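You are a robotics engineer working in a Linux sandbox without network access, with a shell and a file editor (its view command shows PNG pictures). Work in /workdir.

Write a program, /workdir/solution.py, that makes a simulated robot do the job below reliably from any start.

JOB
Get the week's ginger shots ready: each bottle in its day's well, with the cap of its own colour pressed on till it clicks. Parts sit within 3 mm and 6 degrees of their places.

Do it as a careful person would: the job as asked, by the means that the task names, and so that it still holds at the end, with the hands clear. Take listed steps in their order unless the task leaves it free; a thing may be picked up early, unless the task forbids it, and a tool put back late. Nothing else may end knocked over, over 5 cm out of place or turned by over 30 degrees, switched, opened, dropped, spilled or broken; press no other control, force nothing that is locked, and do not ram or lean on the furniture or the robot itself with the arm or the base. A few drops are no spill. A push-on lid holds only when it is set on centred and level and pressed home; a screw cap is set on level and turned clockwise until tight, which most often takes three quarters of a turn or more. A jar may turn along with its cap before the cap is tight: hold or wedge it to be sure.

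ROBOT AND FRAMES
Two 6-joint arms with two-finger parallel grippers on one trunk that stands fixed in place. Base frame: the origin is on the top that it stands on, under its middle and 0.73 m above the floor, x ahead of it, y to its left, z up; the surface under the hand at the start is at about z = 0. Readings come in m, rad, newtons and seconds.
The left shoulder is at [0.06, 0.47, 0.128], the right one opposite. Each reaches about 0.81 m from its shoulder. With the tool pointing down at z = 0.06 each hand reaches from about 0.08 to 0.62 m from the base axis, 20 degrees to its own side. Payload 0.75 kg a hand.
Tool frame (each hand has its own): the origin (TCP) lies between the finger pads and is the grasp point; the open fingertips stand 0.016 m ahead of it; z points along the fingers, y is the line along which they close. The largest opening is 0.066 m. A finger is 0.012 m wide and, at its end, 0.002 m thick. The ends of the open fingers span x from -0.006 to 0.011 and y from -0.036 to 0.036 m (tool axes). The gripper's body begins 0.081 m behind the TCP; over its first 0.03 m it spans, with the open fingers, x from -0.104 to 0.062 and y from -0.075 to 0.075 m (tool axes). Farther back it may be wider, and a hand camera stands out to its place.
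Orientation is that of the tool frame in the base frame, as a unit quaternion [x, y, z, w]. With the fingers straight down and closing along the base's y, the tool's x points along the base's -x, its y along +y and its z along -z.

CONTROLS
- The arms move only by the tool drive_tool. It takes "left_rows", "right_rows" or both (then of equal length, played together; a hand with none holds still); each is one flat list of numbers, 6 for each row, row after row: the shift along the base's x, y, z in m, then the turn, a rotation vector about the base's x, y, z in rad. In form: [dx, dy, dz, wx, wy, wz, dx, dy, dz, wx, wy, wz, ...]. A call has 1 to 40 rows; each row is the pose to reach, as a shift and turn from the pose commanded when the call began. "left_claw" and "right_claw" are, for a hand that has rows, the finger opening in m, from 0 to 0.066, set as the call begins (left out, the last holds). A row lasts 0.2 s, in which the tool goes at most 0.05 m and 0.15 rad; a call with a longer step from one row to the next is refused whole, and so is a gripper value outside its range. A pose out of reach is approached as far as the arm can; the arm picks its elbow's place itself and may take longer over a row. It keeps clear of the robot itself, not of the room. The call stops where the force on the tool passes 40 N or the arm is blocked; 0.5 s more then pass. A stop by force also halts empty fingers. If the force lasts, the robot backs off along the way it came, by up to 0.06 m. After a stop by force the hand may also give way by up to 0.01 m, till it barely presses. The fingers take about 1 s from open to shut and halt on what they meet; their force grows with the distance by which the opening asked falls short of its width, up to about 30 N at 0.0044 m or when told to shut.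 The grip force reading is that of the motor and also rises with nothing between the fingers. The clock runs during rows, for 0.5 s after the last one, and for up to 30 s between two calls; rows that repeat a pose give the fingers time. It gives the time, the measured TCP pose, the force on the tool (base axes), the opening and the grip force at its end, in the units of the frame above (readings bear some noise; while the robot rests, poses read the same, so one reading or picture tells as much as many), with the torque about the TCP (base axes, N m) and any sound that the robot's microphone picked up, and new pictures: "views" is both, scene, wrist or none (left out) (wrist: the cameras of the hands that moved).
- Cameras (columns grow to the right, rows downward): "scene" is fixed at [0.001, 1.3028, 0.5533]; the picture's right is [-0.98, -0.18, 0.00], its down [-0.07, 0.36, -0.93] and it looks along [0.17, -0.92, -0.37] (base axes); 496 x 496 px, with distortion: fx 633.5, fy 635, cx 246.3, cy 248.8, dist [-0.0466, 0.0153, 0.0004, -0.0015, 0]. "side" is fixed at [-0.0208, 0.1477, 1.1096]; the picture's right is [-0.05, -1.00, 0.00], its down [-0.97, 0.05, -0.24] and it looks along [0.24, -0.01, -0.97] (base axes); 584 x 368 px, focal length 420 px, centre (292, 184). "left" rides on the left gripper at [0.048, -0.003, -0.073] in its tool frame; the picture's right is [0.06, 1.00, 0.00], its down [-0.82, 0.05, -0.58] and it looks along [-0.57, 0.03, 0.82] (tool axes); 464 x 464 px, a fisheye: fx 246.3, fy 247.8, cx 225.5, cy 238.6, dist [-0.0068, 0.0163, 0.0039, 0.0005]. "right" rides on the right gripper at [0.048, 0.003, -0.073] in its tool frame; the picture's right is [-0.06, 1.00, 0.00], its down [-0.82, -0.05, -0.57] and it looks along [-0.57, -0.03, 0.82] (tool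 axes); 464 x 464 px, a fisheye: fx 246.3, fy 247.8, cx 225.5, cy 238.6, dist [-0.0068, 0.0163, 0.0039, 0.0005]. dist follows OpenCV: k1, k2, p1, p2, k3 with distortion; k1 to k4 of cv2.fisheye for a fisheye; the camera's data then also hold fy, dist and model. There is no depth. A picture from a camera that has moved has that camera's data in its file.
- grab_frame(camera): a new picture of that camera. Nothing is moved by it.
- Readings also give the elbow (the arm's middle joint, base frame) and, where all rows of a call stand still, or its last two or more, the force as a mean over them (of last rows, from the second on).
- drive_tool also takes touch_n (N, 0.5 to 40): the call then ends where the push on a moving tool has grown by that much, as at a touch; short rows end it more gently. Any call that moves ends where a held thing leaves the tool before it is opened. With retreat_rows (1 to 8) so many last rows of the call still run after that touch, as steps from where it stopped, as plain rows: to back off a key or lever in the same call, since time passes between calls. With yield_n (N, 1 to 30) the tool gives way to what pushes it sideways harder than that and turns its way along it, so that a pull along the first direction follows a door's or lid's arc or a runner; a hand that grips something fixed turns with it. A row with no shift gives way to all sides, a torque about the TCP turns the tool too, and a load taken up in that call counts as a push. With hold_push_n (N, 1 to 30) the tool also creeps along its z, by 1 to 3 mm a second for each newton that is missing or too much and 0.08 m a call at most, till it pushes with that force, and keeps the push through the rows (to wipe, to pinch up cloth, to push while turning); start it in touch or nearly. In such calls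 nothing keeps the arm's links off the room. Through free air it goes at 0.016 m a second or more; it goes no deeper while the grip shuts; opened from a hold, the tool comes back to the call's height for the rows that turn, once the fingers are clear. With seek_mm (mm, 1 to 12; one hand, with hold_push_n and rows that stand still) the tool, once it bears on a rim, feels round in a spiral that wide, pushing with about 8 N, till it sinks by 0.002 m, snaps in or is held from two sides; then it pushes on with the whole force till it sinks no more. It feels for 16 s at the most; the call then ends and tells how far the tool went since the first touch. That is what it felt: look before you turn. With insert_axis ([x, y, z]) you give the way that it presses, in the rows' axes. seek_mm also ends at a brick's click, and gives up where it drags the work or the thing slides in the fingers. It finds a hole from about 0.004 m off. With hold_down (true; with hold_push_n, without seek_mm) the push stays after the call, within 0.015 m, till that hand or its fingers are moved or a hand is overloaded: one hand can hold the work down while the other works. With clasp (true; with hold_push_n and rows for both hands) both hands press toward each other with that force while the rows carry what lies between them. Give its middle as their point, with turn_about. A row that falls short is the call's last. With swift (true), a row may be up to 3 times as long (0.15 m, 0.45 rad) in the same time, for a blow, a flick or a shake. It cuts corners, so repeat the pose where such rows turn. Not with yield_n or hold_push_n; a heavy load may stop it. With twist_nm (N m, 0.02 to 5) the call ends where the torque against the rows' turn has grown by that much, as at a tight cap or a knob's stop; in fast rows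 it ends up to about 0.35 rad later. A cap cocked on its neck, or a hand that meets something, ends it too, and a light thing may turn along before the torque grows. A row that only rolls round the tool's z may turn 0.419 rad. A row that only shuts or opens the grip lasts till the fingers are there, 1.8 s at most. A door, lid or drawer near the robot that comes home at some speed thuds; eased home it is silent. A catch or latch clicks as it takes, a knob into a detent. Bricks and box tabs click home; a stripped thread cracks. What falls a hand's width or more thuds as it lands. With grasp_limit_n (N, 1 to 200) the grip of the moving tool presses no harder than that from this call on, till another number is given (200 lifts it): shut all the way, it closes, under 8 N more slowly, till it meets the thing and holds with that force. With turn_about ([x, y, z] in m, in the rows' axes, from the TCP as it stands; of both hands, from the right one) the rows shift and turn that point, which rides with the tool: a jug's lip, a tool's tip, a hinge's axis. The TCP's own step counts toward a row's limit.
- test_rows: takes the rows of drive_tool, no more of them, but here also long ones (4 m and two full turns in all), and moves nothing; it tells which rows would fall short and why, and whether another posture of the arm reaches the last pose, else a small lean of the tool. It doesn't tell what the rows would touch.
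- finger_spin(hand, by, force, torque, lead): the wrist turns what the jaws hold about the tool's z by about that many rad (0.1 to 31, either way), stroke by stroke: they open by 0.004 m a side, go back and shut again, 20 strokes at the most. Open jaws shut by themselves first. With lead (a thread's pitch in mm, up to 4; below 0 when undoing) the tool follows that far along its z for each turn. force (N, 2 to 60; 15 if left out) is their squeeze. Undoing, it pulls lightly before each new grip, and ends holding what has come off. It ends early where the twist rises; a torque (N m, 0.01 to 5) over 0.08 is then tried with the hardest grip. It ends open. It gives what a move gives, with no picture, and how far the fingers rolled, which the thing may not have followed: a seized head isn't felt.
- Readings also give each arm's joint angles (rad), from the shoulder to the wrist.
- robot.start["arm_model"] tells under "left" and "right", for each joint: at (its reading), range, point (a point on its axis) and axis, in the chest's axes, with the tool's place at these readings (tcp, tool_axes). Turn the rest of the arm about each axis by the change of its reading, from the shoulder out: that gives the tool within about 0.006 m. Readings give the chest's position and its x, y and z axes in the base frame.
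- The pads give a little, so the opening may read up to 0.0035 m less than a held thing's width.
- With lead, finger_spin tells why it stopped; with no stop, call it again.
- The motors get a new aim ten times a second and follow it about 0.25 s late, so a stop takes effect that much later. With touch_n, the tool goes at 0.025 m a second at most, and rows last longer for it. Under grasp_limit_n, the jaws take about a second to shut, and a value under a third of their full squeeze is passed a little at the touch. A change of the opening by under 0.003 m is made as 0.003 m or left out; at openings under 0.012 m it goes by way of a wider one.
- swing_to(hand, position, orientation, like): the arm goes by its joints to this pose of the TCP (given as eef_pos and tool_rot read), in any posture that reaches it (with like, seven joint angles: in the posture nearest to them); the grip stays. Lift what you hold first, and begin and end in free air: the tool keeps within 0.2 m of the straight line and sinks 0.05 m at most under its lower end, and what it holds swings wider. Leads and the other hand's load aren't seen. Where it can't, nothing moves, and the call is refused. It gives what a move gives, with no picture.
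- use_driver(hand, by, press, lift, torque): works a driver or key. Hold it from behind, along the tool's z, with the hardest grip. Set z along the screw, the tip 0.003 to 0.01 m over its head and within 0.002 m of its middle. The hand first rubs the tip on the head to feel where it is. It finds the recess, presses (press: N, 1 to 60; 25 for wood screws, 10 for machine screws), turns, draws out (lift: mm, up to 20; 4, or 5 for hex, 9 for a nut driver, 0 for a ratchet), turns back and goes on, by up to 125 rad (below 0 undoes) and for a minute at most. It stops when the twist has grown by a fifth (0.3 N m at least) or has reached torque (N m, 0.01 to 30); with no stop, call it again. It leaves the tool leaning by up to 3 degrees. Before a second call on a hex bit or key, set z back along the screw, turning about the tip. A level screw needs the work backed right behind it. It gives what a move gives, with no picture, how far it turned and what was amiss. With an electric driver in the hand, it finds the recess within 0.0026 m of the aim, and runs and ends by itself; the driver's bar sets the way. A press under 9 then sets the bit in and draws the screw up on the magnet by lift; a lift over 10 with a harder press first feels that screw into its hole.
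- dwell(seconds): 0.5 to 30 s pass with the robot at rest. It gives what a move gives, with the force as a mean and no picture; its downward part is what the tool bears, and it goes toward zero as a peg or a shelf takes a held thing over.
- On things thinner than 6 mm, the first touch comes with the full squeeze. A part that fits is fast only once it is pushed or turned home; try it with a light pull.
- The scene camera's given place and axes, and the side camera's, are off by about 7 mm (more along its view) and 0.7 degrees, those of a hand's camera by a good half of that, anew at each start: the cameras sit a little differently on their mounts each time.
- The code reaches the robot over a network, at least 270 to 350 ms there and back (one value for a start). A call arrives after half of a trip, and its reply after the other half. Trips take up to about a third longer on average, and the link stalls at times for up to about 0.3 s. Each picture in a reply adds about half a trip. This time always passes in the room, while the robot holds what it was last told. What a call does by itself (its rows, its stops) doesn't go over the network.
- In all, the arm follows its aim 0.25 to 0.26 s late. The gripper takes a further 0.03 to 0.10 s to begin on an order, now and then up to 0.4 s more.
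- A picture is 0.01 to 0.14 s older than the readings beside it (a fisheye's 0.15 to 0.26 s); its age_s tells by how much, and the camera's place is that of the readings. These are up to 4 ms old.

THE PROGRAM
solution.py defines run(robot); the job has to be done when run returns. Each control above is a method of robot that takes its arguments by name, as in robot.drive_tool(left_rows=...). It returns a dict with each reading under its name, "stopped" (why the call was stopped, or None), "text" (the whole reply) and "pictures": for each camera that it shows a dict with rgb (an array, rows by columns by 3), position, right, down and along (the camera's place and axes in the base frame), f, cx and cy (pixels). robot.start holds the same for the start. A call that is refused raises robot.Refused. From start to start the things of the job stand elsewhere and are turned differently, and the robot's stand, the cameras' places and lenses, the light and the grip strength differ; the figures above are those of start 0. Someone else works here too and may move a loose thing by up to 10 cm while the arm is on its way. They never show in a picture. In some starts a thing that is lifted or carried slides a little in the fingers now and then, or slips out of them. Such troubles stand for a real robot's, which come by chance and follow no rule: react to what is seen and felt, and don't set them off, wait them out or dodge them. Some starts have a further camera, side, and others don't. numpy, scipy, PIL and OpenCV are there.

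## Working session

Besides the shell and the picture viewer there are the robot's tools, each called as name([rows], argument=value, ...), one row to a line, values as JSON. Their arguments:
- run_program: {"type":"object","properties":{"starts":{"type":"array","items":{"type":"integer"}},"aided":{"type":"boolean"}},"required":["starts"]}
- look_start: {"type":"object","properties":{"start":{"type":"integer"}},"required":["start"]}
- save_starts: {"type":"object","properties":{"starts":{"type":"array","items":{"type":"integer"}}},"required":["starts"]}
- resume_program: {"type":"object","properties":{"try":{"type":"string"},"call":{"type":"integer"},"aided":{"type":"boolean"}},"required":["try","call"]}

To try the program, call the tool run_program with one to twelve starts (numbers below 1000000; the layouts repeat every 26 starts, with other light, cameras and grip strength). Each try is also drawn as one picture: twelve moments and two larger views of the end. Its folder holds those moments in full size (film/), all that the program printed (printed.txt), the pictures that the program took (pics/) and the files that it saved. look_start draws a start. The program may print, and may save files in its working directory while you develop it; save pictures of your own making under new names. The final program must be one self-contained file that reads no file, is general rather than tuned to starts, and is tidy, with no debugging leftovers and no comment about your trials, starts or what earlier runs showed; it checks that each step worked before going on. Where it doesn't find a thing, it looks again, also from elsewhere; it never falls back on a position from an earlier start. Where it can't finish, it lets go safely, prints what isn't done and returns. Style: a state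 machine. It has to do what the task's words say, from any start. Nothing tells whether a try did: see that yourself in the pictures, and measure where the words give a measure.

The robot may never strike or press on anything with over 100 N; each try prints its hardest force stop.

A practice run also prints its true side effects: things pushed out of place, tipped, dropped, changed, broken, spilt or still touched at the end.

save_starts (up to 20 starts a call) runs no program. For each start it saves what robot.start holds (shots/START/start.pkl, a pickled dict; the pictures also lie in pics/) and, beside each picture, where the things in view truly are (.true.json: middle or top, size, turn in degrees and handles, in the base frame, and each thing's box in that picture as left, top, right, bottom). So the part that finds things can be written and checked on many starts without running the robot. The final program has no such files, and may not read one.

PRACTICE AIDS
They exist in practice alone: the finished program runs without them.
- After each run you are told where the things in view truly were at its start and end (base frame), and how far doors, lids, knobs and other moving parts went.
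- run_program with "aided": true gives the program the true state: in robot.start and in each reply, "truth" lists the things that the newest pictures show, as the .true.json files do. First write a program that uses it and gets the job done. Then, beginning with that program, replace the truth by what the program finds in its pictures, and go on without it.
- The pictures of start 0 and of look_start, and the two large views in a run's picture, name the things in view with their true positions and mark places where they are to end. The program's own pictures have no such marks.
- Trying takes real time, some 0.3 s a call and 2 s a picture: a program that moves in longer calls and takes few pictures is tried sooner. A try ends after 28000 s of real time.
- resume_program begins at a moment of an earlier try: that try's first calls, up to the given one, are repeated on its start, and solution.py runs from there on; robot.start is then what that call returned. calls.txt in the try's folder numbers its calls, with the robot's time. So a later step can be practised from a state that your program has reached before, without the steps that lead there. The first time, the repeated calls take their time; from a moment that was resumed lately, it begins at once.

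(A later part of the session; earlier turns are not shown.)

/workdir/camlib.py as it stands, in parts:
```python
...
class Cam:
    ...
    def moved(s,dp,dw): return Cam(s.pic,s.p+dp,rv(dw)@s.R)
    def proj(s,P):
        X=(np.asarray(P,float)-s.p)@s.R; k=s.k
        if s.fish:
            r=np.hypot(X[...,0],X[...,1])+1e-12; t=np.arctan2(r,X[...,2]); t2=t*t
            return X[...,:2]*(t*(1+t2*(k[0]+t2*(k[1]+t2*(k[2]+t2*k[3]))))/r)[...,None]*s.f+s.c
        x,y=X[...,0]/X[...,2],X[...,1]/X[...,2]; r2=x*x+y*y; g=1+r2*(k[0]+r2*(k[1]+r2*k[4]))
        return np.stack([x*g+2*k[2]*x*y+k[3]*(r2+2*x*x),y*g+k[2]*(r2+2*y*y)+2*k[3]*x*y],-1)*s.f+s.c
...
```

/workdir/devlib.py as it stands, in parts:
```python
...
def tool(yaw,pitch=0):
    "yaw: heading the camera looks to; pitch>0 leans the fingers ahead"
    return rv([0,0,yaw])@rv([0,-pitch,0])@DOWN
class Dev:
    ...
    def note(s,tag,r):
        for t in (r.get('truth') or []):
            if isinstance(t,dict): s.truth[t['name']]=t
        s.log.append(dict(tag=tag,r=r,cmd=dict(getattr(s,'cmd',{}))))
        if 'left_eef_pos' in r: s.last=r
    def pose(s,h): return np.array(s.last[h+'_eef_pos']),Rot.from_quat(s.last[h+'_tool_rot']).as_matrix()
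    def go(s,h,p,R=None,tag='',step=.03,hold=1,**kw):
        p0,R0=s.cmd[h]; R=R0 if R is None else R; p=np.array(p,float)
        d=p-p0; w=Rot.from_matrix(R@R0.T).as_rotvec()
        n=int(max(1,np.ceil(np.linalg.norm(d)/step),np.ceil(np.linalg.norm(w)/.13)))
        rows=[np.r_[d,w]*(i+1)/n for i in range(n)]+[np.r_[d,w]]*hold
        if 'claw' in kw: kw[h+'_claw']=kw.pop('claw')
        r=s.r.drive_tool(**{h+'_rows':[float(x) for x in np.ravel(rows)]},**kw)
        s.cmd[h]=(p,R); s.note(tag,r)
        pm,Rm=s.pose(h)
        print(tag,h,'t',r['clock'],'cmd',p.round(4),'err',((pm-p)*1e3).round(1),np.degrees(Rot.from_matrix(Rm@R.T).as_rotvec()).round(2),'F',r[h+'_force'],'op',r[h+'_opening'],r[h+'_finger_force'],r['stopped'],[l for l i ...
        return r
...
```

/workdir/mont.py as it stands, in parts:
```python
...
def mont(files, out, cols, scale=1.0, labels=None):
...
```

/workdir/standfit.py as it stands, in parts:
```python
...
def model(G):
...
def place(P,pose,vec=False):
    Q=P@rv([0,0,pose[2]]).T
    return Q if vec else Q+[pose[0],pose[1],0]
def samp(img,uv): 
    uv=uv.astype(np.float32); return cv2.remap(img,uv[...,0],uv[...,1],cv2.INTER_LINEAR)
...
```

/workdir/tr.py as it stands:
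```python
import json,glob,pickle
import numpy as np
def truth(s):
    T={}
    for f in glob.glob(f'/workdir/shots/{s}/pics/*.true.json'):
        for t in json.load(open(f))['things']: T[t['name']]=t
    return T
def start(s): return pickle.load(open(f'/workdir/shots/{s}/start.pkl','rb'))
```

```bash
cd /workdir; cat > fr.py <<'E'
import pickle,glob; from kin import *; import cv2
np.set_printoptions(precision=2,suppress=True,linewidth=170)
J6=[0,1,3,4,5,6]
def ik(m,q,p,R):
    q=np.array(q,float)
    for _ in range(8):
        p0,R0,pts,axs=fk(m,q); J=np.array([np.r_[np.cross(axs[j],p0-pts[j]),axs[j]] for j in J6]).T
        q[J6]+=np.linalg.solve(J,np.r_[p-p0,Rot.from_matrix(R@R0.T).as_rotvec()])
    return q
if __name__=='__main__':
  for f in sorted(glob.glob('runs/004_*/log.pkl')):
    L=pickle.load(open(f,'rb'))
    for h in('left','right'):
        m=L[0]['r']['arm_model'][h]; E=[];Dq=[]
        prev=None
        for e in L:
            if e['tag']=='cal' and h in e['r']['pictures']:
                q=np.array(e['r'][h+'_joint angles']); p,R=e['cmd'][h]; qc=ik(m,q,p,R)
                p0,R0=prev; qb=ik(m,qc,p+.1*(p0-p),rv(.1*Rot.from_matrix(R0@R.T).as_rotvec())@R)
                E.append((qc-q)[J6]*1e3); Dq.append((qc-qb)[J6]*1e3)
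            prev=e['cmd'][h]
        E=np.array(E);Dq=np.array(Dq)
        print(f[9:16],h,' | '.join('%5.1f±%3.1f %5.1f±%3.1f'%(E[Dq[:,j]>2,j].mean(),E[Dq[:,j]>2,j].std(),E[Dq[:,j]<-2,j].mean(),E[Dq[:,j]<-2,j].std()) for j in range(6)))
E
python3 fr.py 2>/dev/null
python3 - <<'E'
from tr import *; import cv2; from mont import mont
ims=[]
for s in range(6):
    st=start(s)
    for h in('left','right'):
        im=st['pictures'][h]['rgb'][160:280,100:370,::-1]; ims.append((255*(im/255.)**.6).astype(np.uint8))
mont(ims,'v/a.png',3,2.2)
E
```

```text
(no output)
```

View /workdir/v/a.png

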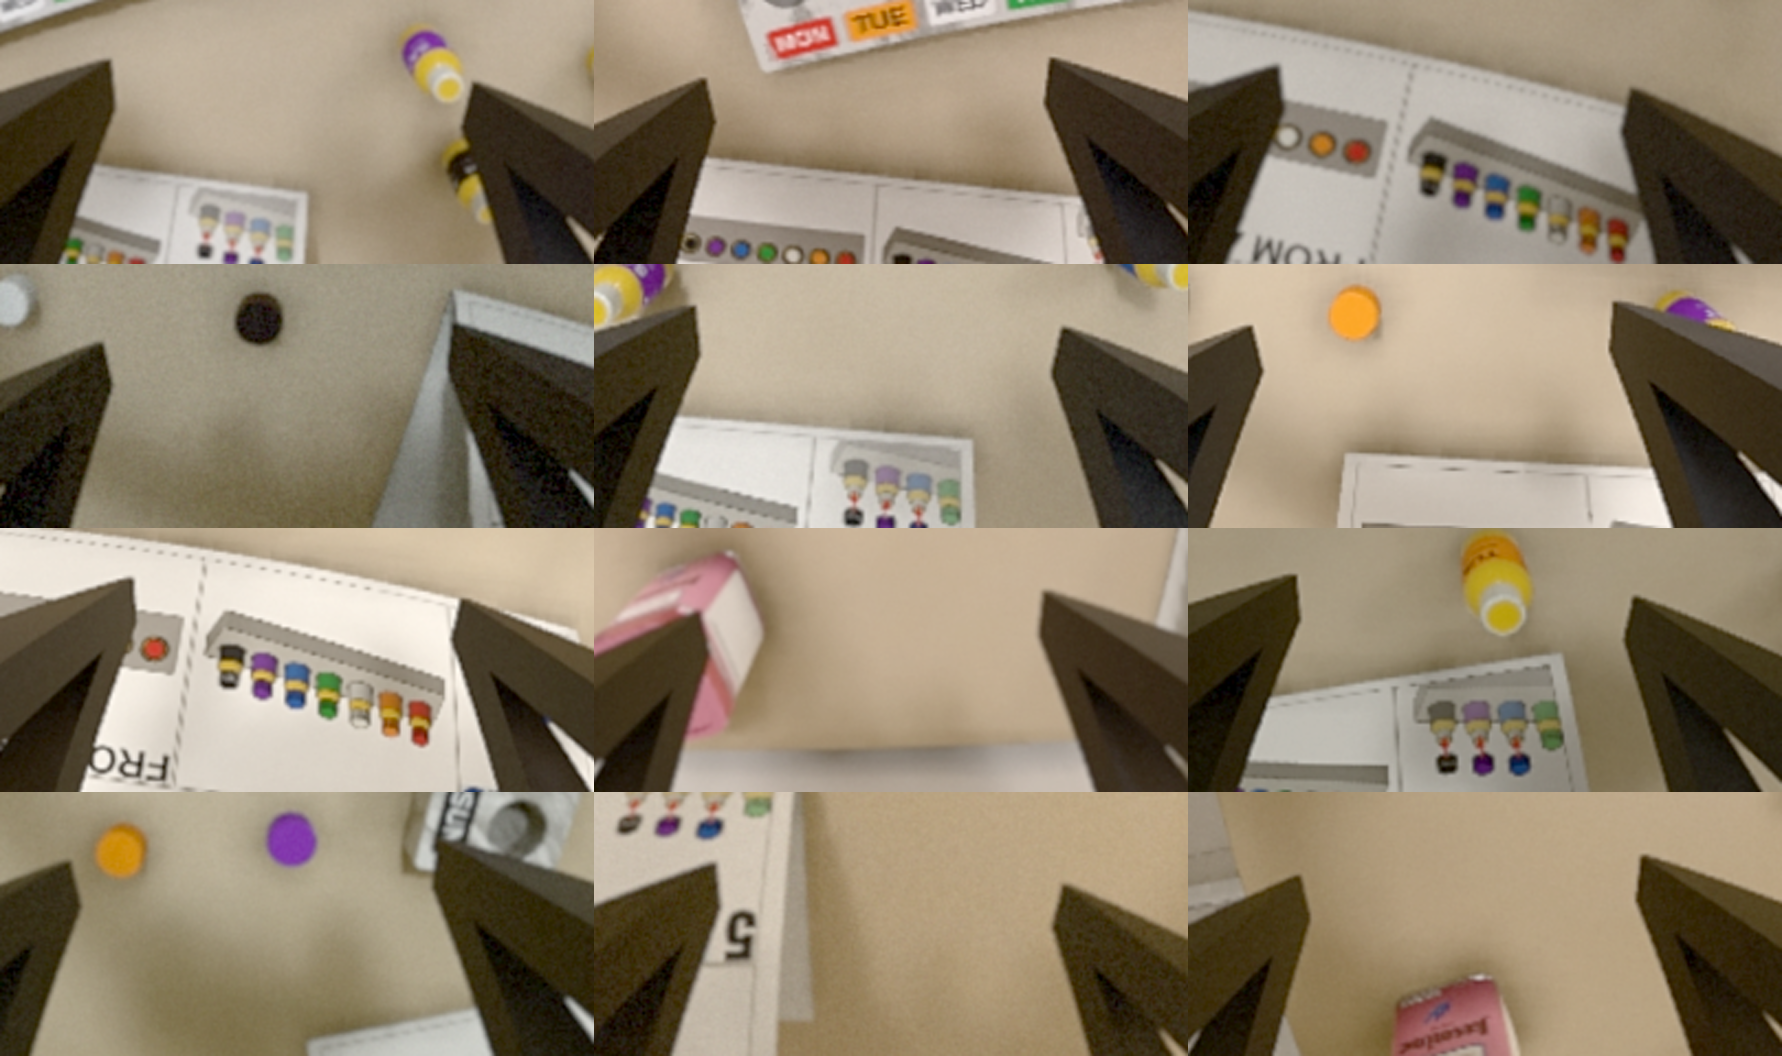

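```bash
cd /workdir; sed -i 's/^        prev=None/        prev=None/; s/prev=e\[.cmd.\]\[h\]$/prev=e["cmd"].get(h)/' fr.py; python3 fr.py 2>&1 | grep -v -i warn | grep -v '^  ' | tail -20
```

```text
start0/ left   8.9±5.8   1.1±7.3 |  -2.2±10.0  -6.2±10.1 |   5.2±11.4  -2.3±12.7 |  -8.7±10.4 -13.9±8.5 | -13.8±13.5 -11.9±14.5 |   6.6±6.2   4.0±7.1
start0/ right  12.6±6.0   5.5±4.9 |   1.1±16.9 -16.6±16.4 |  20.1±20.2   7.7±29.6 | -15.4±9.8 -23.4±6.2 | -21.0±25.2 -40.6±18.1 |  10.1±4.1   2.6±5.5
start12 left  12.0±5.5   2.1±6.0 |  -5.1±13.2 -23.9±13.4 |  25.5±21.3   9.7±20.9 | -11.0±12.4 -12.4±12.6 | -19.9±21.4 -25.2±19.1 |  11.7±7.3   1.6±5.8
start12 right   7.8±8.3  -4.3±6.4 |  -9.1±17.5  -3.1±8.1 |  14.3±15.6  16.1±30.6 |  -1.4±11.8 -13.8±10.8 | -28.2±24.4 -17.8±17.2 |   1.3±7.5   0.2±6.8
start2/ left  11.7±6.5   1.5±8.2 |   3.6±9.1 -12.0±8.1 |  11.4±12.5  -3.3±14.6 |  -9.6±14.5 -15.9±11.4 | -13.0±17.3 -14.3±16.1 |   9.2±9.9   3.6±4.8
start2/ right   8.5±6.3  -3.6±5.5 |  -5.9±13.3 -18.3±11.3 |  18.0±16.4   1.5±17.4 |  -3.3±12.9 -12.1±8.0 | -11.2±18.0 -16.9±18.1 |   4.4±5.9   0.4±4.4
start20 left   7.3±5.7   0.8±7.2 |   5.4±10.7 -15.6±9.5 |  13.0±10.2 -10.7±16.0 |  -6.7±17.4 -11.1±9.5 | -10.4±19.2 -11.6±13.0 |   3.0±7.7   4.0±6.8
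start20 right   8.9±4.9   5.1±5.8 |  -8.4±23.1 -25.7±11.7 |  23.4±16.1  14.4±37.9 |  -9.8±9.1 -17.7±12.2 | -24.0±25.7 -12.5±16.5 |   6.7±5.7  -0.3±5.5
```

```bash
cd /workdir; cat > fr2.py <<'E'
from fr import *
from scipy.optimize import least_squares
DOWN=np.diag([-1.,1,-1])
for f in sorted(glob.glob('runs/004_*/log.pkl')):
    L=pickle.load(open(f,'rb'))
    for h in('left','right'):
        m=L[0]['r']['arm_model'][h]; E=[];Dq=[];Js=[];Tq=[]
        R00=Rot.from_quat(L[0]['r'][h+'_tool_rot']).as_matrix(); dR=R00.T@DOWN
        prev=None
        for e in L:
            if e['tag']=='cal' and h in e['r']['pictures']:
                q=np.array(e['r'][h+'_joint angles']); p,R=e['cmd'][h]; qc=ik(m,q,p,R@dR)
                p0,R0=prev; qb=ik(m,qc,p+.1*(p0-p),rv(.1*Rot.from_matrix(R0@R.T).as_rotvec())@R@dR)
                E.append((qc-q)[J6]*1e3); Dq.append((qc-qb)[J6]*1e3)
                pp,_,pts,axs=fk(m,q); J=np.array([np.r_[np.cross(axs[j],pp-pts[j]),axs[j]] for j in J6]).T; Js.append(np.linalg.inv(J)[:,:3])
                Tq.append(J.T@np.r_[e['r'][h+'_force'],e['r'][h+'_ft_torque']])
            prev=e['cmd'].get(h)
        E=np.array(E);Dq=np.array(Dq);Js=np.array(Js);Tq=np.array(Tq); S=np.clip(Dq/2,-1,1)
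        fn=lambda x:(E+Js@x[:3]-S*x[3:9]-x[9:15]).ravel()
        x=least_squares(fn,np.zeros(15),loss='soft_l1').x; r=fn(x).reshape(-1,6)
        print(f[9:16],h,'dp',x[:3],'band',x[3:9],'c',x[9:],'res',r.std(0))
        EE=E+Js@x[:3]
        print('     kp',np.array([np.polyfit(EE[:,j]*1e-3,Tq[:,j],1)[0] for j in range(6)]),'corr',np.array([np.corrcoef(EE[:,j],Tq[:,j])[0,1] for j in range(6)]))
E
python3 fr2.py
```

```text
start0/ left dp [-0.1  -0.11  6.87] band [3.98 6.76 7.83 1.96 1.76 4.95] c [ -0.12 -10.74 -14.67   1.37   1.46   0.85] res [2.32 4.63 2.84 2.35 2.13 3.71]
     kp [ -25.45   46.07 -244.17   -6.1   108.65  -10.99] corr [-0.43  0.63 -0.94 -0.11  0.22 -0.84]
start0/ right dp [-1.74 -1.11 14.67] band [ 4.38 10.29 11.68  1.43  3.42  7.13] c [  3.15 -13.64 -26.43  -0.83  15.14  11.5 ] res [2.83 5.28 5.06 2.21 3.92 3.67]
     kp [ -18.08   28.01 -174.21    2.56   72.16   -8.24] corr [-0.46  0.38 -0.88  0.06  0.23 -0.84]
start12 left dp [ 2.64 -0.74  6.9 ] band [ 5.1  10.09  8.39  2.71  0.39  6.66] c [ -4.16 -12.94 -10.59  -0.15  -4.16   2.31] res [2.05 7.02 5.91 2.27 4.25 3.85]
     kp [ -34.74   36.5  -192.21    9.81   46.72  -10.97] corr [-0.61  0.66 -0.79  0.2   0.11 -0.88]
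start12 right dp [-3.53  0.6   9.78] band [5.21 4.02 7.53 1.67 1.35 4.96] c [  7.52 -15.61  -5.91   0.36  -0.13  12.88] res [2.69 6.27 6.44 2.99 5.21 3.26]
     kp [ -16.64   12.87 -162.98  -11.69   10.75  -11.34] corr [-0.3   0.14 -0.69 -0.29  0.04 -0.74]
start2/ left dp [1.24 0.89 7.41] band [4.13 8.45 6.39 1.38 1.69 6.66] c [ -3.19 -14.39  -6.78  -1.41  -2.48   2.59] res [2.38 4.75 3.53 2.77 3.49 3.73]
     kp [  -3.4    40.68 -266.59   -3.76  -95.88   -7.92] corr [-0.07  0.61 -0.84 -0.09 -0.22 -0.85]
start2/ right dp [0.77 0.74 7.81] band [ 5.64  8.83 10.22  1.66  3.25  5.17] c [ -0.72 -14.2  -14.04   0.36   2.74   1.99] res [3.05 6.34 5.16 2.14 3.67 3.46]
     kp [ -24.36   39.1  -186.21   -3.09  125.12   -9.82] corr [-0.65  0.53 -0.87 -0.07  0.35 -0.87]
start20 left dp [ 0.39 -0.22  8.89] band [4.59 9.2  6.94 2.38 1.5  6.37] c [ -0.83 -16.08 -12.77   0.09   3.93   3.79] res [2.5  6.11 7.89 1.86 4.24 2.74]
     kp [ -21.34   25.77 -150.69   -1.11   28.21  -10.79] corr [-0.37  0.49 -0.76 -0.03  0.09 -0.92]
start20 right dp [-3.33  0.5  11.46] band [ 3.62  9.13 12.15  2.59  4.55  7.29] c [  7.19 -21.01 -14.88  -0.07   7.92  16.71] res [2.22 5.43 9.63 2.11 6.38 3.22]
     kp [ -17.37   30.21 -111.75  -20.48   24.39  -10.5 ] corr [-0.29  0.3  -0.63 -0.4   0.09 -0.87]
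```

```bash
cd /workdir; cat > fing1.py <<'E'
import pickle; from camlib import *; from tr import *; from standfit import samp
from scipy.optimize import least_squares
np.set_printoptions(precision=2,suppress=True,linewidth=170)
MOUNT={}
for h in('left','right'):
    ps=[];Rs=[]
    for s in range(40):
        st=start(s); c=Cam(st['pictures'][h]); R=Rot.from_quat(st[h+'_tool_rot']).as_matrix()
        ps.append(R.T@(c.p-st[h+'_eef_pos'])); Rs.append(R.T@c.R)
    MOUNT[h]=(np.mean(ps,0),Rot.from_matrix(Rs).mean().as_matrix()); print(h,np.mean(ps,0)*1e3,np.std(ps,0)*1e3,Rot.from_matrix(MOUNT[h][1]).as_rotvec().round(5).tolist())
# finger: near corner A, far corner B, direction of near edge, direction of far edge
def fmodel(g,op):
    A=g[0:3];B=g[3:6];da=np.array([g[6],g[7],-1]);db=np.array([g[8],g[9],-1])
    P=[];T=[]
    for t in np.linspace(.003,.03,12): P.append(A+t*da);T.append(-da)
    for t in np.linspace(.2,.8,5): P.append(A+t*(B-A));T.append(B-A)
    for t in np.linspace(.003,.045,14): P.append(B+t*db);T.append(db)
    P=np.array(P)+[0,op/2,0];T=np.array(T); M=np.array([1,-1,1])
    return np.r_[P,P*M],np.r_[T,-T*M]
def search(cam,img,P,T,reach):
    uv=cam.proj(P); t=cam.proj(P+1e-3*T)-uv; n=np.c_[-t[:,1],t[:,0]]; n/=np.linalg.norm(n,axis=1)[:,None]
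    s=np.arange(-reach-1,reach+1.01,.5); pr=samp(img,uv[:,None]+s[None,:,None]*n[:,None])
    g=(pr[:,4:]-pr[:,:-4]); s=s[2:-2]; k=np.clip(np.argmax(g/(pr[:,:-4]+30),1),1,len(s)-2); i=np.arange(len(P))
    for _ in range(2): k=np.clip(k+(g[i,k+1]>g[i,k])-1*(g[i,k-1]>g[i,k]),1,len(s)-2)
    a,b,c=g[i,k-1],g[i,k],g[i,k+1]; off=s[k]+.25*(a-c)/np.minimum(a-2*b+c,-1e-6)
    return uv+off[:,None]*n,n,(b>=a)&(b>=c)&(b>12)
D=[]
for s in range(40):
    st=start(s)
    for h in('left','right'): D.append(((s,h),st['pictures'][h],st[h+'_opening']))
for e in pickle.load(open('runs/003_start0/log.pkl','rb')):
    if e['tag']=='claw' and e['r']['left_opening']>.01: D+=[((0,'left'),e['r']['pictures']['left'],e['r']['left_opening'])]*5
g=np.array([.006,0,.016,-.006,0,.016,.25,.7,-.25,.05]); X={k:np.zeros(6) for k,_,_ in D}
imgs=[cv2.GaussianBlur(p['rgb'].max(2).astype(np.float32),(0,0),.7) for _,p,_ in D]
cam=lambda k,p,x:Cam(p,*MOUNT[k[1]]).moved(x[:3],x[3:])
for reach in (14,10,6,4,3,2,2,2):
    E=[search(cam(k,p,X[k]),im,*fmodel(g,op),reach) for (k,p,op),im in zip(D,imgs)]
    for it in range(2):
        keys=list(X); n=10+6*len(keys); H=np.zeros((n,n)); b=np.zeros(n); rs=[]
        for (k,p,op),(q,nn,ok) in zip(D,E):
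            f=lambda g,x:((cam(k,p,x).proj(fmodel(g,op)[0])-q)*nn).sum(1)
            r=f(g,X[k]); J=np.stack([(f(g+e[:10],X[k]+e[10:])-r)/1e-5 for e in np.eye(16)*1e-5],1)
            w=ok/(1+(r/(reach*.3))**2)**2/.3**2; i=np.r_[:10,10+6*keys.index(k)+np.arange(6)]
            H[np.ix_(i,i)]+=J.T@(J*w[:,None]); b[i]+=J.T@(w*r); rs.append(r[ok])
        pr=np.tile(np.r_[[.002]*3,[.006]*3],len(keys))**-2; H[10:,10:]+=np.diag(pr); b[10:]+=pr*np.concatenate([X[k] for k in keys])
        H[:10,:10]+=np.diag(np.r_[[.0005]*6,[.05]*4]**-2)
        d=-np.linalg.solve(H,b); g=g+d[:10]
        for j,k in enumerate(keys): X[k]=X[k]+d[10+6*j:16+6*j]
print(g[:6]*1e3,g[6:].round(4).tolist(),np.median(abs(np.concatenate(rs)))*1.48)
A=np.array(list(X.values()))*np.r_[[1e3]*3,[57.3]*3]; print(A.mean(0),A.std(0))
for s in(0,2,12,20):
    for h in('left','right'): print(s,h,X[s,h]*np.r_[[1e3]*3,[57.3]*3])
pickle.dump((g,X,MOUNT),open('fing.pkl','wb'))
E
python3 fing1.py
```

```text
left [ 47.68  -2.83 -73.79] [0.43 0.45 0.29] [-0.48988, -0.46186, 1.45939]
right [ 47.74   2.89 -73.1 ] [0.21 0.24 0.19] [-0.46893, -0.4979, 1.5747]
[ 8.36  0.22 16.58 -1.62 -0.1  15.8 ] [0.1868, 0.4797, -0.3679, 0.1036] 0.1094600856619423
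[-0.01  0.09  0.02 -0.11  0.   -0.04] [2.87 2.46 4.1  0.28 0.23 0.34]
0 left [-1.95 -3.63  2.06 -0.41  0.45 -0.37]
0 right [ 1.19 -1.61 -3.38 -0.18 -0.2   0.17]
2 left [-4.55 -1.43  1.74 -0.22  0.04  0.02]
2 right [-5.77  5.66 -0.41 -0.13  0.51 -0.07]
12 left [-0.21 -1.78  8.81 -0.32 -0.04 -0.36]
12 right [-3.06  3.1   8.4   0.32 -0.02  0.24]
20 left [-2.94  1.79  4.72  0.13 -0.03  0.21]
20 right [ 7.82 -2.4  -1.95 -0.08 -0.46  0.31]
```

```bash
cd /workdir; mkdir -p src; cat > src/a_base.py <<'E'
"""Ginger shots: stand each bottle in its day's well, then press its own cap on.

The hand cameras calibrate both arms on the fingertips and on the stand, find the
parts, and guide every pick and every placing.  A state machine runs the job.
"""
import itertools
from dataclasses import dataclass, field

import cv2
import numpy as np
from scipy.spatial.transform import Rotation

HANDS = ("left", "right")
COLOURS = ("red", "orange", "white", "green", "blue", "purple", "black")
DAYS = ("MON", "TUE", "WED", "THU", "FRI", "SAT", "SUN")
UP = np.array([0.0, 0.0, 1.0])

# The parts (m).  The stand's x runs from MON to SUN.
STAND_HALF = (0.175, 0.043)
STAND_TOP = 0.036
WELL_PITCH, WELL_Y, WELL_RADIUS, WELL_FLOOR = 0.048, 0.011, 0.0185, 0.008
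TAG_Y, TAG_HALF = -0.027, (0.0204, 0.0098)
BOTTLE_HEIGHT, BOTTLE_RADIUS, NECK_RADIUS = 0.081, 0.0165, 0.0105
CAP_HEIGHT, CAP_RADIUS = 0.018, 0.0135

# The gripper (m, tool axes).
OPEN = 0.066
FINGERTIP = np.array([0.0034, 0.0, 0.0162])


# ---------------------------------------------------------------- geometry

def turn(vector):
    return Rotation.from_rotvec(vector).as_matrix()


def turn_of(matrix):
    return Rotation.from_matrix(matrix).as_rotvec()


def about_z(angle):
    c, s = np.cos(angle), np.sin(angle)
    return np.array([[c, -s, 0], [s, c, 0], [0, 0, 1.0]])


def about_y(angle):
    c, s = np.cos(angle), np.sin(angle)
    return np.array([[c, 0, s], [0, 1.0, 0], [-s, 0, c]])


def wrap(angle):
    return (angle + np.pi) % (2 * np.pi) - np.pi


def norm(vectors):
    return np.linalg.norm(vectors, axis=-1)


def unit(vectors):
    return vectors / (norm(vectors)[..., None] + 1e-12)


def at_height(point, z):
    return np.array([point[0], point[1], z])


def circle(count):
    angles = np.arange(count) * 2 * np.pi / count
    return np.stack([np.cos(angles), np.sin(angles), np.zeros(count)], 1)


def hand_axes(heading, lean=0.0):
    """Fingers down, the camera looking toward `heading`; `lean` tips the fingers that way."""
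    return about_z(heading) @ about_y(np.pi - lean)


@dataclass
class Pose:
    p: np.ndarray
    R: np.ndarray

    def __matmul__(self, other):
        return Pose(self.R @ other.p + self.p, self.R @ other.R)

    def __call__(self, points):
        return np.asarray(points) @ self.R.T + self.p

    def inverse(self):
        return Pose(-self.R.T @ self.p, self.R.T)

    def nudged(self, step):
        """Shifted by step[:3] and turned about its own origin by step[3:]."""
        return Pose(self.p + step[:3], turn(step[3:]) @ self.R)

    def shifted(self, shift):
        return Pose(self.p + shift, self.R)

    def step_to(self, other):
        return np.r_[other.p - self.p, turn_of(other.R @ self.R.T)]


def jacobian(function, size, step=1e-5):
    base = function(np.zeros(size))
    return base, np.stack([(function(e) - base) / step for e in np.eye(size) * step], -1)


# ---------------------------------------------------------------- kinematics

class Kinematics:
    """One arm's chain, from the robot's own arm model."""
    JOINTS = [0, 1, 3, 4, 5, 6]

    def __init__(self, model, chest):
        self.points = np.array(model["point"])[self.JOINTS] + chest
        self.axes = unit(np.array(model["axis"])[self.JOINTS])
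        self.limits = np.array(model["range"])[self.JOINTS]
        self.tool = Pose(np.array(model["tcp"]) + chest,
                         Rotation.from_matrix(np.array(model["tool_axes"]).T).as_matrix())
        self.tool, self.points, self.axes = self.chain(-np.array(model["at"])[self.JOINTS])
        self.shoulder = self.points[1]
        upper = self.points[2] - self.shoulder
        self.upper, self.crank = norm(upper), np.arctan2(upper[0], upper[2])
        self.fore = norm(self.points[4] - self.points[2])
        self.hand = norm(self.tool.p - self.points[4])
        self.signs = np.sign(self.axes.sum(1))

    def chain(self, q):
        """The tool's pose and the joints' points and axes at the angles q."""
        link, points, axes = Pose(np.zeros(3), np.eye(3)), [], []
        for point, axis, R in zip(self.points, self.axes, turn(self.axes * np.c_[q])):
            points.append(link(point))
            axes.append(link.R @ axis)
            link = link @ Pose(point - R @ point, R)
        return link @ self.tool, np.array(points), np.array(axes)

    def wrist(self, pose):
        return pose.p - self.hand * pose.R[:, 2]

    def bearing(self, point):
        return np.arctan2(point[1] - self.shoulder[1], point[0] - self.shoulder[0])

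    def angles(self, pose):
        """Joint angles for a tool pose; beyond reach, those of the stretched arm."""
        x, y, z = self.wrist(pose) - self.shoulder
        radius, span = np.hypot(x, y), np.sqrt(x * x + y * y + z * z)
        cosine = (self.upper ** 2 + span ** 2 - self.fore ** 2) / (2 * self.upper * span)
        upper = np.arctan2(radius, z) - np.arccos(np.clip(cosine, -1, 1))
        fore = np.arctan2(radius - self.upper * np.sin(upper), z - self.upper * np.cos(upper))
        waist = np.arctan2(y, x)
        R = (about_z(waist) @ about_y(fore)).T @ pose.R
        return self.signs * np.array([
            waist, upper - self.crank, fore - upper + self.crank, np.arctan2(R[1, 2], R[0, 2]),
            np.arccos(np.clip(R[2, 2], -1, 1)), np.arctan2(R[2, 1], -R[2, 0])])

    def slack(self, pose):
        """How far (m) the pose lies inside the arm's reach; below zero if it is outside."""
        q = self.angles(pose)
        joints = np.minimum(q - self.limits[:, 0], self.limits[:, 1] - q).min()
        return min(self.upper + self.fore - norm(self.wrist(pose) - self.shoulder), 0.2 * joints)


# ---------------------------------------------------------------- pictures

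class View:
    """A hand camera's picture with the pose that it was taken from."""

    def __init__(self, picture, pose):
        self.picture, self.pose, self.rgb = picture, pose, picture["rgb"]
        self.focal = np.array([picture["f"], picture.get("fy", picture["f"])])
        self.centre = np.array([picture["cx"], picture["cy"]])
        self.dist = np.array(picture["dist"])

    def stretch(self, angle):
        k, square = self.dist, angle * angle
        return 1 + square * (k[0] + square * (k[1] + square * (k[2] + square * k[3])))

    def project(self, points, pose=None):
        pose = pose or self.pose
        local = (np.asarray(points) - pose.p) @ pose.R
        radius = np.hypot(local[..., 0], local[..., 1]) + 1e-12
        angle = np.arctan2(radius, local[..., 2])
        return local[..., :2] * (angle * self.stretch(angle) / radius)[..., None] * self.focal + self.centre

    def rays(self, pixels):
        plane = (np.asarray(pixels, float) - self.centre) / self.focal
        angle = seen = norm(plane) + 1e-12
        for _ in range(5):
            angle = seen / self.stretch(angle)
        local = np.concatenate([plane * (np.sin(angle) / seen)[..., None], np.cos(angle)[..., None]], -1)
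        return local @ self.pose.R.T

    def on_level(self, pixels, z):
        rays = self.rays(pixels)
        return self.pose.p + rays * ((z - self.pose.p[2]) / np.minimum(rays[..., 2], -1e-3))[..., None]


def stated_pose(picture):
    axes = np.array([picture["right"], picture["down"], picture["along"]]).T
    return Pose(np.array(picture["position"], float), Rotation.from_matrix(axes).as_matrix())


def sample(image, pixels):
    """The image's values at any array of pixel positions; zero outside."""
    pixels = np.asarray(pixels, np.float32)
    grid = pixels.reshape(-1, pixels.shape[-2], 2)
    values = cv2.remap(image, grid, None, cv2.INTER_LINEAR)
    return values.reshape(pixels.shape[:-1] + image.shape[2:])


def smooth(image, sigma=0.7):
    return cv2.GaussianBlur(np.asarray(image, np.float32), (0, 0), sigma)


def picture_normals(view, points, tangents, outward, pose=None):
    """Pixels of edge points and the edges' normals in the picture, on the `outward` side."""
    pixels = view.project(points, pose)
    along = view.project(points + 1e-4 * tangents, pose) - pixels
    normals = unit(np.stack([along[:, 1], -along[:, 0]], 1))
    side = ((view.project(points + 1e-4 * outward, pose) - pixels) * normals).sum(1)
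    return pixels, normals * np.where(side < 0, -1.0, 1.0)[:, None]


def find_edges(image, pixels, normals, reach, least):
    """Where the image rises most along each normal, within `reach` pixels, and if by enough."""
    steps = np.arange(-reach - 1, reach + 1.01, 0.5)
    profile = sample(image, pixels[:, None] + steps[:, None] * normals[:, None])
    rise, steps, rows = profile[:, 4:] - profile[:, :-4], steps[2:-2], np.arange(len(pixels))
    best = np.clip(np.argmax(rise * (1 - 0.4 * (steps / reach) ** 2), 1), 1, len(steps) - 2)
    for _ in range(2):
        best = best + (rise[rows, best + 1] > rise[rows, best]) - (rise[rows, best - 1] > rise[rows, best])
        best = np.clip(best, 1, len(steps) - 2)
    before, peak, after = rise[rows, best - 1], rise[rows, best], rise[rows, best + 1]
    found = (peak >= before) & (peak >= after) & (peak > least)
    offset = steps[best] + found * 0.25 * (before - after) / np.minimum(before - 2 * peak + after, -1e-6)
    return pixels + offset[:, None] * normals, found


def fit_edges(locate, search, start, prior, reaches, noise=0.5):
    """Fits a model to edges, robustly and under a Gaussian prior about zero.

    locate(x) gives the model's pixels; search(x, reach) gives the edges found near them,
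    their normals, which were found and which were in view.  Returns x, its covariance,
    which points fit and which were in view.
    """
    x, weight_of_prior = np.array(start, float), np.linalg.inv(prior)
    for reach in reaches:
        edges, normals, found, visible = search(x, reach)
        for _ in range(3):
            misfit, J = jacobian(lambda e: ((locate(x + e) - edges) * normals).sum(1), len(x))
            weights = (found & visible) / (1 + (misfit / (0.3 * reach)) ** 2) ** 2 / noise ** 2
            information = J.T @ (J * weights[:, None]) + weight_of_prior
            x = x - np.linalg.solve(information, J.T @ (weights * misfit) + weight_of_prior @ x)
    return x, np.linalg.inv(information), found & visible & (abs(misfit) < 1.0), visible


def spread(*sigmas):
    return np.diag(np.square(np.hstack(sigmas)))
E
cat > src/b_cal.py <<'E'


# ---------------------------------------------------------------- fingers

def finger_edges(opening):
    """Points along both fingers' outlines in tool axes, with tangents and outward normals."""
    near, far = np.array([0.0084, 0.0002, 0.0166]), np.array([-0.0016, -0.0001, 0.0158])
    near_way, far_way = np.array([0.187, 0.480, -1]), np.array([-0.368, 0.104, -1])
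    lines = [(near, near_way, np.linspace(0.003, 0.03, 12), (1, 0, 0)),
             (near, far - near, np.linspace(0.2, 0.8, 5), (0, -1, 0)),
             (far, far_way, np.linspace(0.003, 0.045, 14), (0, -1, 0))]
    rows = np.array([(start + t * way + [0, opening / 2, 0], way, out) for start, way, ts, out in lines for t in ts])
    rows = np.concatenate([rows, rows * [1, -1, 1]])
    return rows[:, 0], rows[:, 1], rows[:, 2]


def hand_mask(view, mount, opening):
    """1 where the picture shows the room, 0 where it shows the hand or the lens's rim."""
    height, width = view.rgb.shape[:2]
    mask = np.zeros((height, width), np.uint8)
    cv2.circle(mask, tuple(int(c) for c in view.centre), 258, 1, -1)
    outline = np.array([[0.0084, 0, 0.0166], [0.014, 0.0145, -0.013], [0.019, 0.026, -0.028],
                        [0.026, 0.040, -0.030], [0.03, 0.09, -0.035], [-0.02, 0.09, -0.09],
                        [-0.04, 0.006, -0.09], [-0.03, 0.006, -0.05], [-0.0016, 0, 0.0158]])
    outline = np.concatenate([np.linspace(a, b, 6) for a, b in zip(outline, np.roll(outline, -1, 0))])
    for side in (1, -1):
        pixels = view.project((outline + [0, opening / 2, 0]) * [1, side, 1], mount)
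        cv2.fillPoly(mask, [pixels.round().astype(np.int32)], 0)
    mask[int(0.85 * height):] = 0
    return cv2.erode(mask, np.ones((5, 5)), borderValue=0).astype(np.float32)


# ---------------------------------------------------------------- the stand

def well_centre(day, z):
    return np.array([(day - 3) * WELL_PITCH, WELL_Y, z])


def stand_edges():
    """The stand's edges in its own axes: points, normals toward the marble, blur shift, day."""
    rows = []
    for day in range(7):
        centre = well_centre(day, STAND_TOP)
        rows += [(*(centre + WELL_RADIUS * n), *n, 0.46, day) for n in circle(20)]
        for side in (-1, 1) if COLOURS[day] != "white" else ():
            rows += [(centre[0] + t * TAG_HALF[0], TAG_Y + side * TAG_HALF[1], STAND_TOP + 0.001,
                      0, side, 0, 0, -1) for t in np.linspace(-0.8, 0.8, 6)]
            rows += [(centre[0] + side * TAG_HALF[0], TAG_Y + t * TAG_HALF[1], STAND_TOP + 0.001,
                      side, 0, 0, 0, -1) for t in (-0.5, 0, 0.5)]
    for side in (-1, 1):
        rows += [(t, side * STAND_HALF[1], STAND_TOP, 0, -side, 0, 0.2, -2) for t in np.linspace(-0.165, 0.165, 24)]
        rows += [(side * STAND_HALF[0], t, STAND_TOP, -side, 0, 0, 0.2, -2) for t in np.linspace(-0.035, 0.035, 8)]
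    rows = np.array(rows)
    return rows[:, :3], rows[:, 3:6], rows[:, 6], rows[:, 7].astype(int)


STAND_EDGES = stand_edges()
STAND_CELL = 0.003


def stand_template():
    """The stand from above in rough colours, one cell to STAND_CELL."""
    x, y = np.meshgrid(np.arange(-60, 61) * STAND_CELL, np.arange(-16, 17) * STAND_CELL)
    template = np.zeros(x.shape + (3,), np.float32) + np.float32([0.85, 0.72, 0.55])
    template[(abs(x) < STAND_HALF[0]) & (abs(y) < STAND_HALF[1])] = 0.85
    tags = [(0.85, 0.1, 0.1), (0.95, 0.45, 0.05), (0.9, 0.9, 0.9), (0.15, 0.55, 0.15),
            (0.15, 0.35, 0.75), (0.45, 0.15, 0.65), (0.15, 0.15, 0.15)]
    for day, colour in enumerate(tags):
        along = x - well_centre(day, 0)[0]
        template[np.hypot(along, y - WELL_Y) < WELL_RADIUS] = 0.3
        template[(abs(along) < TAG_HALF[0]) & (abs(y - TAG_Y) < TAG_HALF[1])] = colour
    return smooth(template)


def contrast_features(rgb):
    """Brightness and two colour contrasts; the colours count for more."""
    r, g, b = np.moveaxis(np.log(np.maximum(rgb, 0) + 0.15), -1, 0)
    return np.stack([(r + g + b) / 3, 1.2 * (r - g), 1.2 * (g - b)], -1).astype(np.float32)


def hidden_by(eye, points, cylinders):
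    """Which points lie behind upright cylinders (x, y, bottom, top, radius) as seen from the eye."""
    hidden = np.zeros(points.shape[:-1], bool)
    way = points - eye
    for x, y, bottom, top, radius in cylinders:
        first, last = (np.clip((z - eye[2]) / np.minimum(way[..., 2], -1e-6), 0, 1) for z in (top, bottom))
        to_axis = np.array([x, y]) - eye[:2]
        nearest = np.clip(way[..., :2] @ to_axis / ((way[..., :2] ** 2).sum(-1) + 1e-12), first, last)
        hidden |= (last > first) & (norm(nearest[..., None] * way[..., :2] - to_axis) < radius)
    return hidden


def match_stand(view, guess, distance, angles, cylinders=()):
    """The best match of the stand's top within `distance` of a guess: (score, pose)."""
    template, cells = contrast_features(stand_template()), int(distance / STAND_CELL)
    x, y = np.meshgrid(np.arange(-60 - cells, 61 + cells) * STAND_CELL, np.arange(-16 - cells, 17 + cells) * STAND_CELL)
    grid, best = np.dstack([x, y, np.full(x.shape, STAND_TOP)]), (0.0, guess)
    features = contrast_features(smooth(view.rgb) / np.percentile(view.rgb[:200].max(2), 80) * 0.85)
    ones = np.ones(template.shape[:2], np.float32)

    def sums(image, kernel):
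        return cv2.matchTemplate(np.ascontiguousarray(image), np.ascontiguousarray(kernel), cv2.TM_CCORR)

    for angle in angles:
        frame = Pose(guess.p, about_z(angle) @ guess.R)
        points = frame(grid)
        pixels = view.project(points)
        seen = np.float32((sample(view.mask, pixels) > 0.99) & ~hidden_by(view.pose.p, points, cylinders))
        patch = sample(features, pixels) * seen[..., None]
        count = np.maximum(sums(seen, ones), 1)
        cross, power_a, power_b = sums(patch, template), sums((patch ** 2).sum(2), ones), sums(seen, (template ** 2).sum(2))
        for channel in range(3):
            a, b = sums(patch[..., channel], ones), sums(seen, template[..., channel])
            cross, power_a, power_b = cross - a * b / count, power_a - a * a / count, power_b - b * b / count
        score = cross / np.sqrt(np.maximum(power_a * power_b, 1.0)) * (count / ones.size) ** 0.25
        row, column = np.unravel_index(np.argmax(score), score.shape)
        if score[row, column] > best[0]:
            best = score[row, column], Pose(frame(np.array([column - cells, row - cells, 0]) * STAND_CELL), frame.R)
    return best


def fit_stand(view, stand, prior, start, filled, cylinders, reaches):
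    """The correction to the camera's pose that lays the stand's edges onto the picture."""
    points, normals, blur, day = STAND_EDGES
    points, normals = stand(points), normals @ stand.R.T
    tangents, image = np.cross(UP, normals), smooth(view.rgb.min(2))
    eye = view.pose.p + start[:3]
    usable = ~np.isin(day, filled) & ~hidden_by(eye, points, cylinders)
    usable &= (day != -2) | (((eye - points) * normals).sum(1) > 0.002)

    def search(x, reach):
        pixels, across = picture_normals(view, points, tangents, normals, view.pose.nudged(x))
        edges, found = find_edges(image, pixels, across, reach, 8)
        return edges + blur[:, None] * across, across, found, usable & (sample(view.mask, pixels) > 0.99)

    return fit_edges(lambda x: view.project(points, view.pose.nudged(x)), search, start, prior, reaches)


# ---------------------------------------------------------------- calibration

class Calibration:
    """A Kalman filter over each arm's joint offsets and camera mount, and the stand's place."""
    JOINT_SPREAD = np.radians([0.8, 0.7, 0.7, 2.2, 1.0, 2.8])
    MOUNT_SPREAD = np.r_[0.003, 0.003, 0.005, [0.005] * 3]
    JITTER = spread([0.0005] * 3, [0.002] * 3)
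    STAND = slice(24, 27)

    def __init__(self, arms):
        self.arms = arms
        self.x = np.zeros(27)
        self.P = spread(*[self.JOINT_SPREAD, self.MOUNT_SPREAD] * 2, [1.0] * 3)

    @staticmethod
    def joints(hand):
        return slice(12 * HANDS.index(hand), 12 * HANDS.index(hand) + 6)

    @staticmethod
    def mount(hand):
        return slice(12 * HANDS.index(hand) + 6, 12 * HANDS.index(hand) + 12)

    def stand(self, x=None):
        px, py, yaw = (self.x if x is None else x)[self.STAND]
        return Pose(np.array([px, py, 0]), about_z(yaw))

    def reset_stand(self, pose):
        self.x[self.STAND] = pose.p[0], pose.p[1], np.arctan2(pose.R[1, 0], pose.R[0, 0])
        self.P[self.STAND, :] = self.P[:, self.STAND] = 0
        self.P[self.STAND, self.STAND] = spread(0.03, 0.03, 0.1)

    def true_pose(self, hand, read, x=None):
        """Where the tool truly is when it reads `read`."""
        arm = self.arms[hand]
        q = arm.angles(read)
        offsets = (self.x if x is None else x)[self.joints(hand)]
        return arm.chain(q + offsets)[0] @ arm.chain(q)[0].inverse() @ read

    def read_pose(self, hand, true):
        """What the tool reads when it truly is at `true`."""
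        return self.true_pose(hand, true, -self.x)

    def camera(self, shot, x=None):
        x = self.x if x is None else x
        return self.true_pose(shot.hand, shot.read, x) @ shot.stated.nudged(x[self.mount(shot.hand)])

    def view(self, shot):
        view = View(shot.picture, self.camera(shot))
        view.mount = shot.stated.nudged(self.x[self.mount(shot.hand)])
        view.mask = hand_mask(view, view.mount, shot.opening)
        return view

    def absorb(self, J, prior, step, posterior):
        gain = self.P @ J.T @ np.linalg.inv(prior)
        self.x += gain @ step
        self.P -= gain @ (prior - posterior) @ gain.T

    def learn_from_fingers(self, shot):
        """Places the camera on its hand by the open fingers' outlines."""
        view, image = self.view(shot), smooth(shot.picture["rgb"].max(2))
        image = 60 * np.log(image + 60)
        points, tangents, outward = finger_edges(shot.opening)
        J = np.eye(27)[self.mount(shot.hand)]
        prior = J @ self.P @ J.T + spread([0.0005] * 3, [0.002] * 3)

        def search(x, reach):
            pixels, normals = picture_normals(view, points, tangents, outward, view.mount.nudged(x))
            edges, found = find_edges(image, pixels, normals, reach, 8)
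            return edges, normals, found, np.ones(len(points), bool)

        step, posterior, good, _ = fit_edges(lambda x: view.project(points, view.mount.nudged(x)), search,
                                             np.zeros(6), prior, (24, 14, 8, 4, 2, 2))
        if good.mean() < 0.75:
            return False
        self.absorb(J, prior, step, posterior)
        return True

    def learn_from_stand(self, shot, view, filled=(), cylinders=(), match=None):
        """Fits the stand in a picture.  If it fits, learns from it and corrects the view's pose."""
        stand = self.stand()
        active = np.r_[self.joints(shot.hand), self.mount(shot.hand), self.STAND]
        choose = np.eye(27)[active]

        def relative(e):
            x = self.x + e @ choose
            return view.pose.step_to(stand @ self.stand(x).inverse() @ self.camera(shot, x))

        J = jacobian(relative, len(active))[1] @ choose
        prior = J @ self.P @ J.T + self.JITTER
        start = np.zeros(6) if match is None else view.pose.step_to(stand @ match.inverse() @ view.pose)
        step, posterior, good, visible = fit_stand(view, stand, prior, start, filled, cylinders, (5, 4, 3, 2, 2))
        view.fit = good.sum(), visible.sum()
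        if good.sum() < 30 or good.sum() < 0.7 * visible.sum():
            return False
        seen_from = stand.inverse() @ view.pose.nudged(step)
        self.absorb(J, prior, step, posterior)
        self.P[self.joints(shot.hand), self.joints(shot.hand)] += spread([0.0004] * 6)
        self.P[self.STAND, self.STAND] += spread(0.0002, 0.0002, 0.0005)
        view.pose = self.stand() @ seen_from
        return True


@dataclass
class Shot:
    """A hand camera's picture with the readings that go with it."""
    hand: str
    picture: dict
    read: Pose
    opening: float

    @classmethod
    def of(cls, hand, picture, readings):
        return cls(hand, picture, tool_reading(readings, hand), readings[hand + "_opening"])

    @property
    def stated(self):
        return self.read.inverse() @ stated_pose(self.picture)


def tool_reading(readings, hand):
    return Pose(np.array(readings[hand + "_eef_pos"]), Rotation.from_quat(readings[hand + "_tool_rot"]).as_matrix())
E
cat > build.sh <<'E'
cat /workdir/src/[a-z]_*.py > /workdir/core.py
E
sh build.sh; cat > t1.py <<'E'
import pickle,glob,time; from core import *; from mont import mont
np.set_printoptions(precision=2,suppress=True,linewidth=170)
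ims=[]
for f in sorted(glob.glob('runs/004_*/log.pkl')):
    L=pickle.load(open(f,'rb')); st=L[0]['r']; m=[t for t in st['truth'] if 'stand' in t['name']][0]
    arms={h:Kinematics(st['arm_model'][h],np.array(st['chest position'])) for h in HANDS}
    cal=Calibration(arms); cal.reset_stand(Pose(np.r_[m['centre'][:2],0],about_z(np.radians(m['yaw']))))
    S=[Shot.of(h,p,e['r']) for e in L if e['tag']=='cal' for h,p in e['r']['pictures'].items()]
    S=[s for pair in zip(S[:22],S[22:]) for s in pair]; out=[]
    print(abs(np.array([arms[s.hand].chain(arms[s.hand].angles(s.read))[0].step_to(s.read) for s in S])).max(0)*1e3)
    t=time.time()
    for i,s in enumerate(S):
        if i<4: assert cal.learn_from_fingers(s)
        v=cal.view(s); p0=cal.stand().inverse()@v.pose
        sc,mt=match_stand(v,cal.stand(),.04,np.radians(np.arange(-6,7,2))) if i<6 else (0,None)
        ok=cal.learn_from_stand(s,v,match=mt)
        d=p0.step_to(cal.stand().inverse()@v.pose); out.append(np.r_[ok,sc,v.fit,d[:3]*1e3,np.degrees(d[3:])])
        if i==7: ims.append((v.rgb[...,::-1]*(.5+.5*v.mask[...,None])+60*(1-v.mask[...,None])*[0,0,1]).astype(np.uint8))
    out=np.array(out); print(f,time.time()-t,out[:,0].mean(),out[:6,1],'rms',out[8:,4:].std(0),'max',abs(out[8:,4:]).max(0))
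    print(np.degrees(cal.x[:6]),cal.x[6:9]*1e3,np.degrees(cal.x[12:18]),cal.x[18:21]*1e3,(cal.x[24:26]-m['centre'][:2])*1e3)
for e in pickle.load(open('runs/003_start0/log.pkl','rb')):
    if e['tag']=='claw':
        v=Calibration(arms).view(Shot.of('left',e['r']['pictures']['left'],e['r'])); ims.append((v.rgb[...,::-1]*(.5+.5*v.mask[...,None])+60*(1-v.mask[...,None])*[0,0,1]).astype(np.uint8))
mont(ims,'v/a.png',4,.8)
E
python3 t1.py
```

```text
[0.07 0.07 0.08 0.73 0.89 0.94]
runs/004_start0/log.pkl 1.3059654235839844 1.0 [0.69 0.73 0.75 0.73 0.7  0.78] rms [0.52 0.46 0.4  0.08 0.1  0.09] max [1.83 1.54 0.92 0.21 0.24 0.21]
[-0.16 -0.14 -0.26  1.3  -0.13 -3.86] [-1.5  -2.87  2.42] [-0.07 -0.22 -0.29  0.22  0.08 -1.  ] [ 1.32 -1.78 -3.03] [ 0.44 -2.43]
[0.06 0.15 0.03 0.87 0.86 0.82]
runs/004_start12/log.pkl 1.2932391166687012 1.0 [0.65 0.56 0.69 0.69 0.7  0.56] rms [0.63 0.57 0.43 0.08 0.1  0.21] max [1.99 1.25 1.19 0.22 0.23 0.56]
[-0.23 -0.04 -0.63 -0.38  0.96 -1.99] [-0.1  -0.96  9.47] [-0.98 -0.3  -0.71  3.09  0.21  1.5 ] [-2.13  3.47  8.83] [2.53 1.88]
[0.15 0.09 0.08 0.85 0.9  1.01]Traceback (most recent call last):
  File "/workdir/t1.py", line 13, in <module>
    if i<4: assert cal.learn_from_fingers(s)
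                   ~~~~~~~~~~~~~~~~~~~~~~^^^
AssertionError
```

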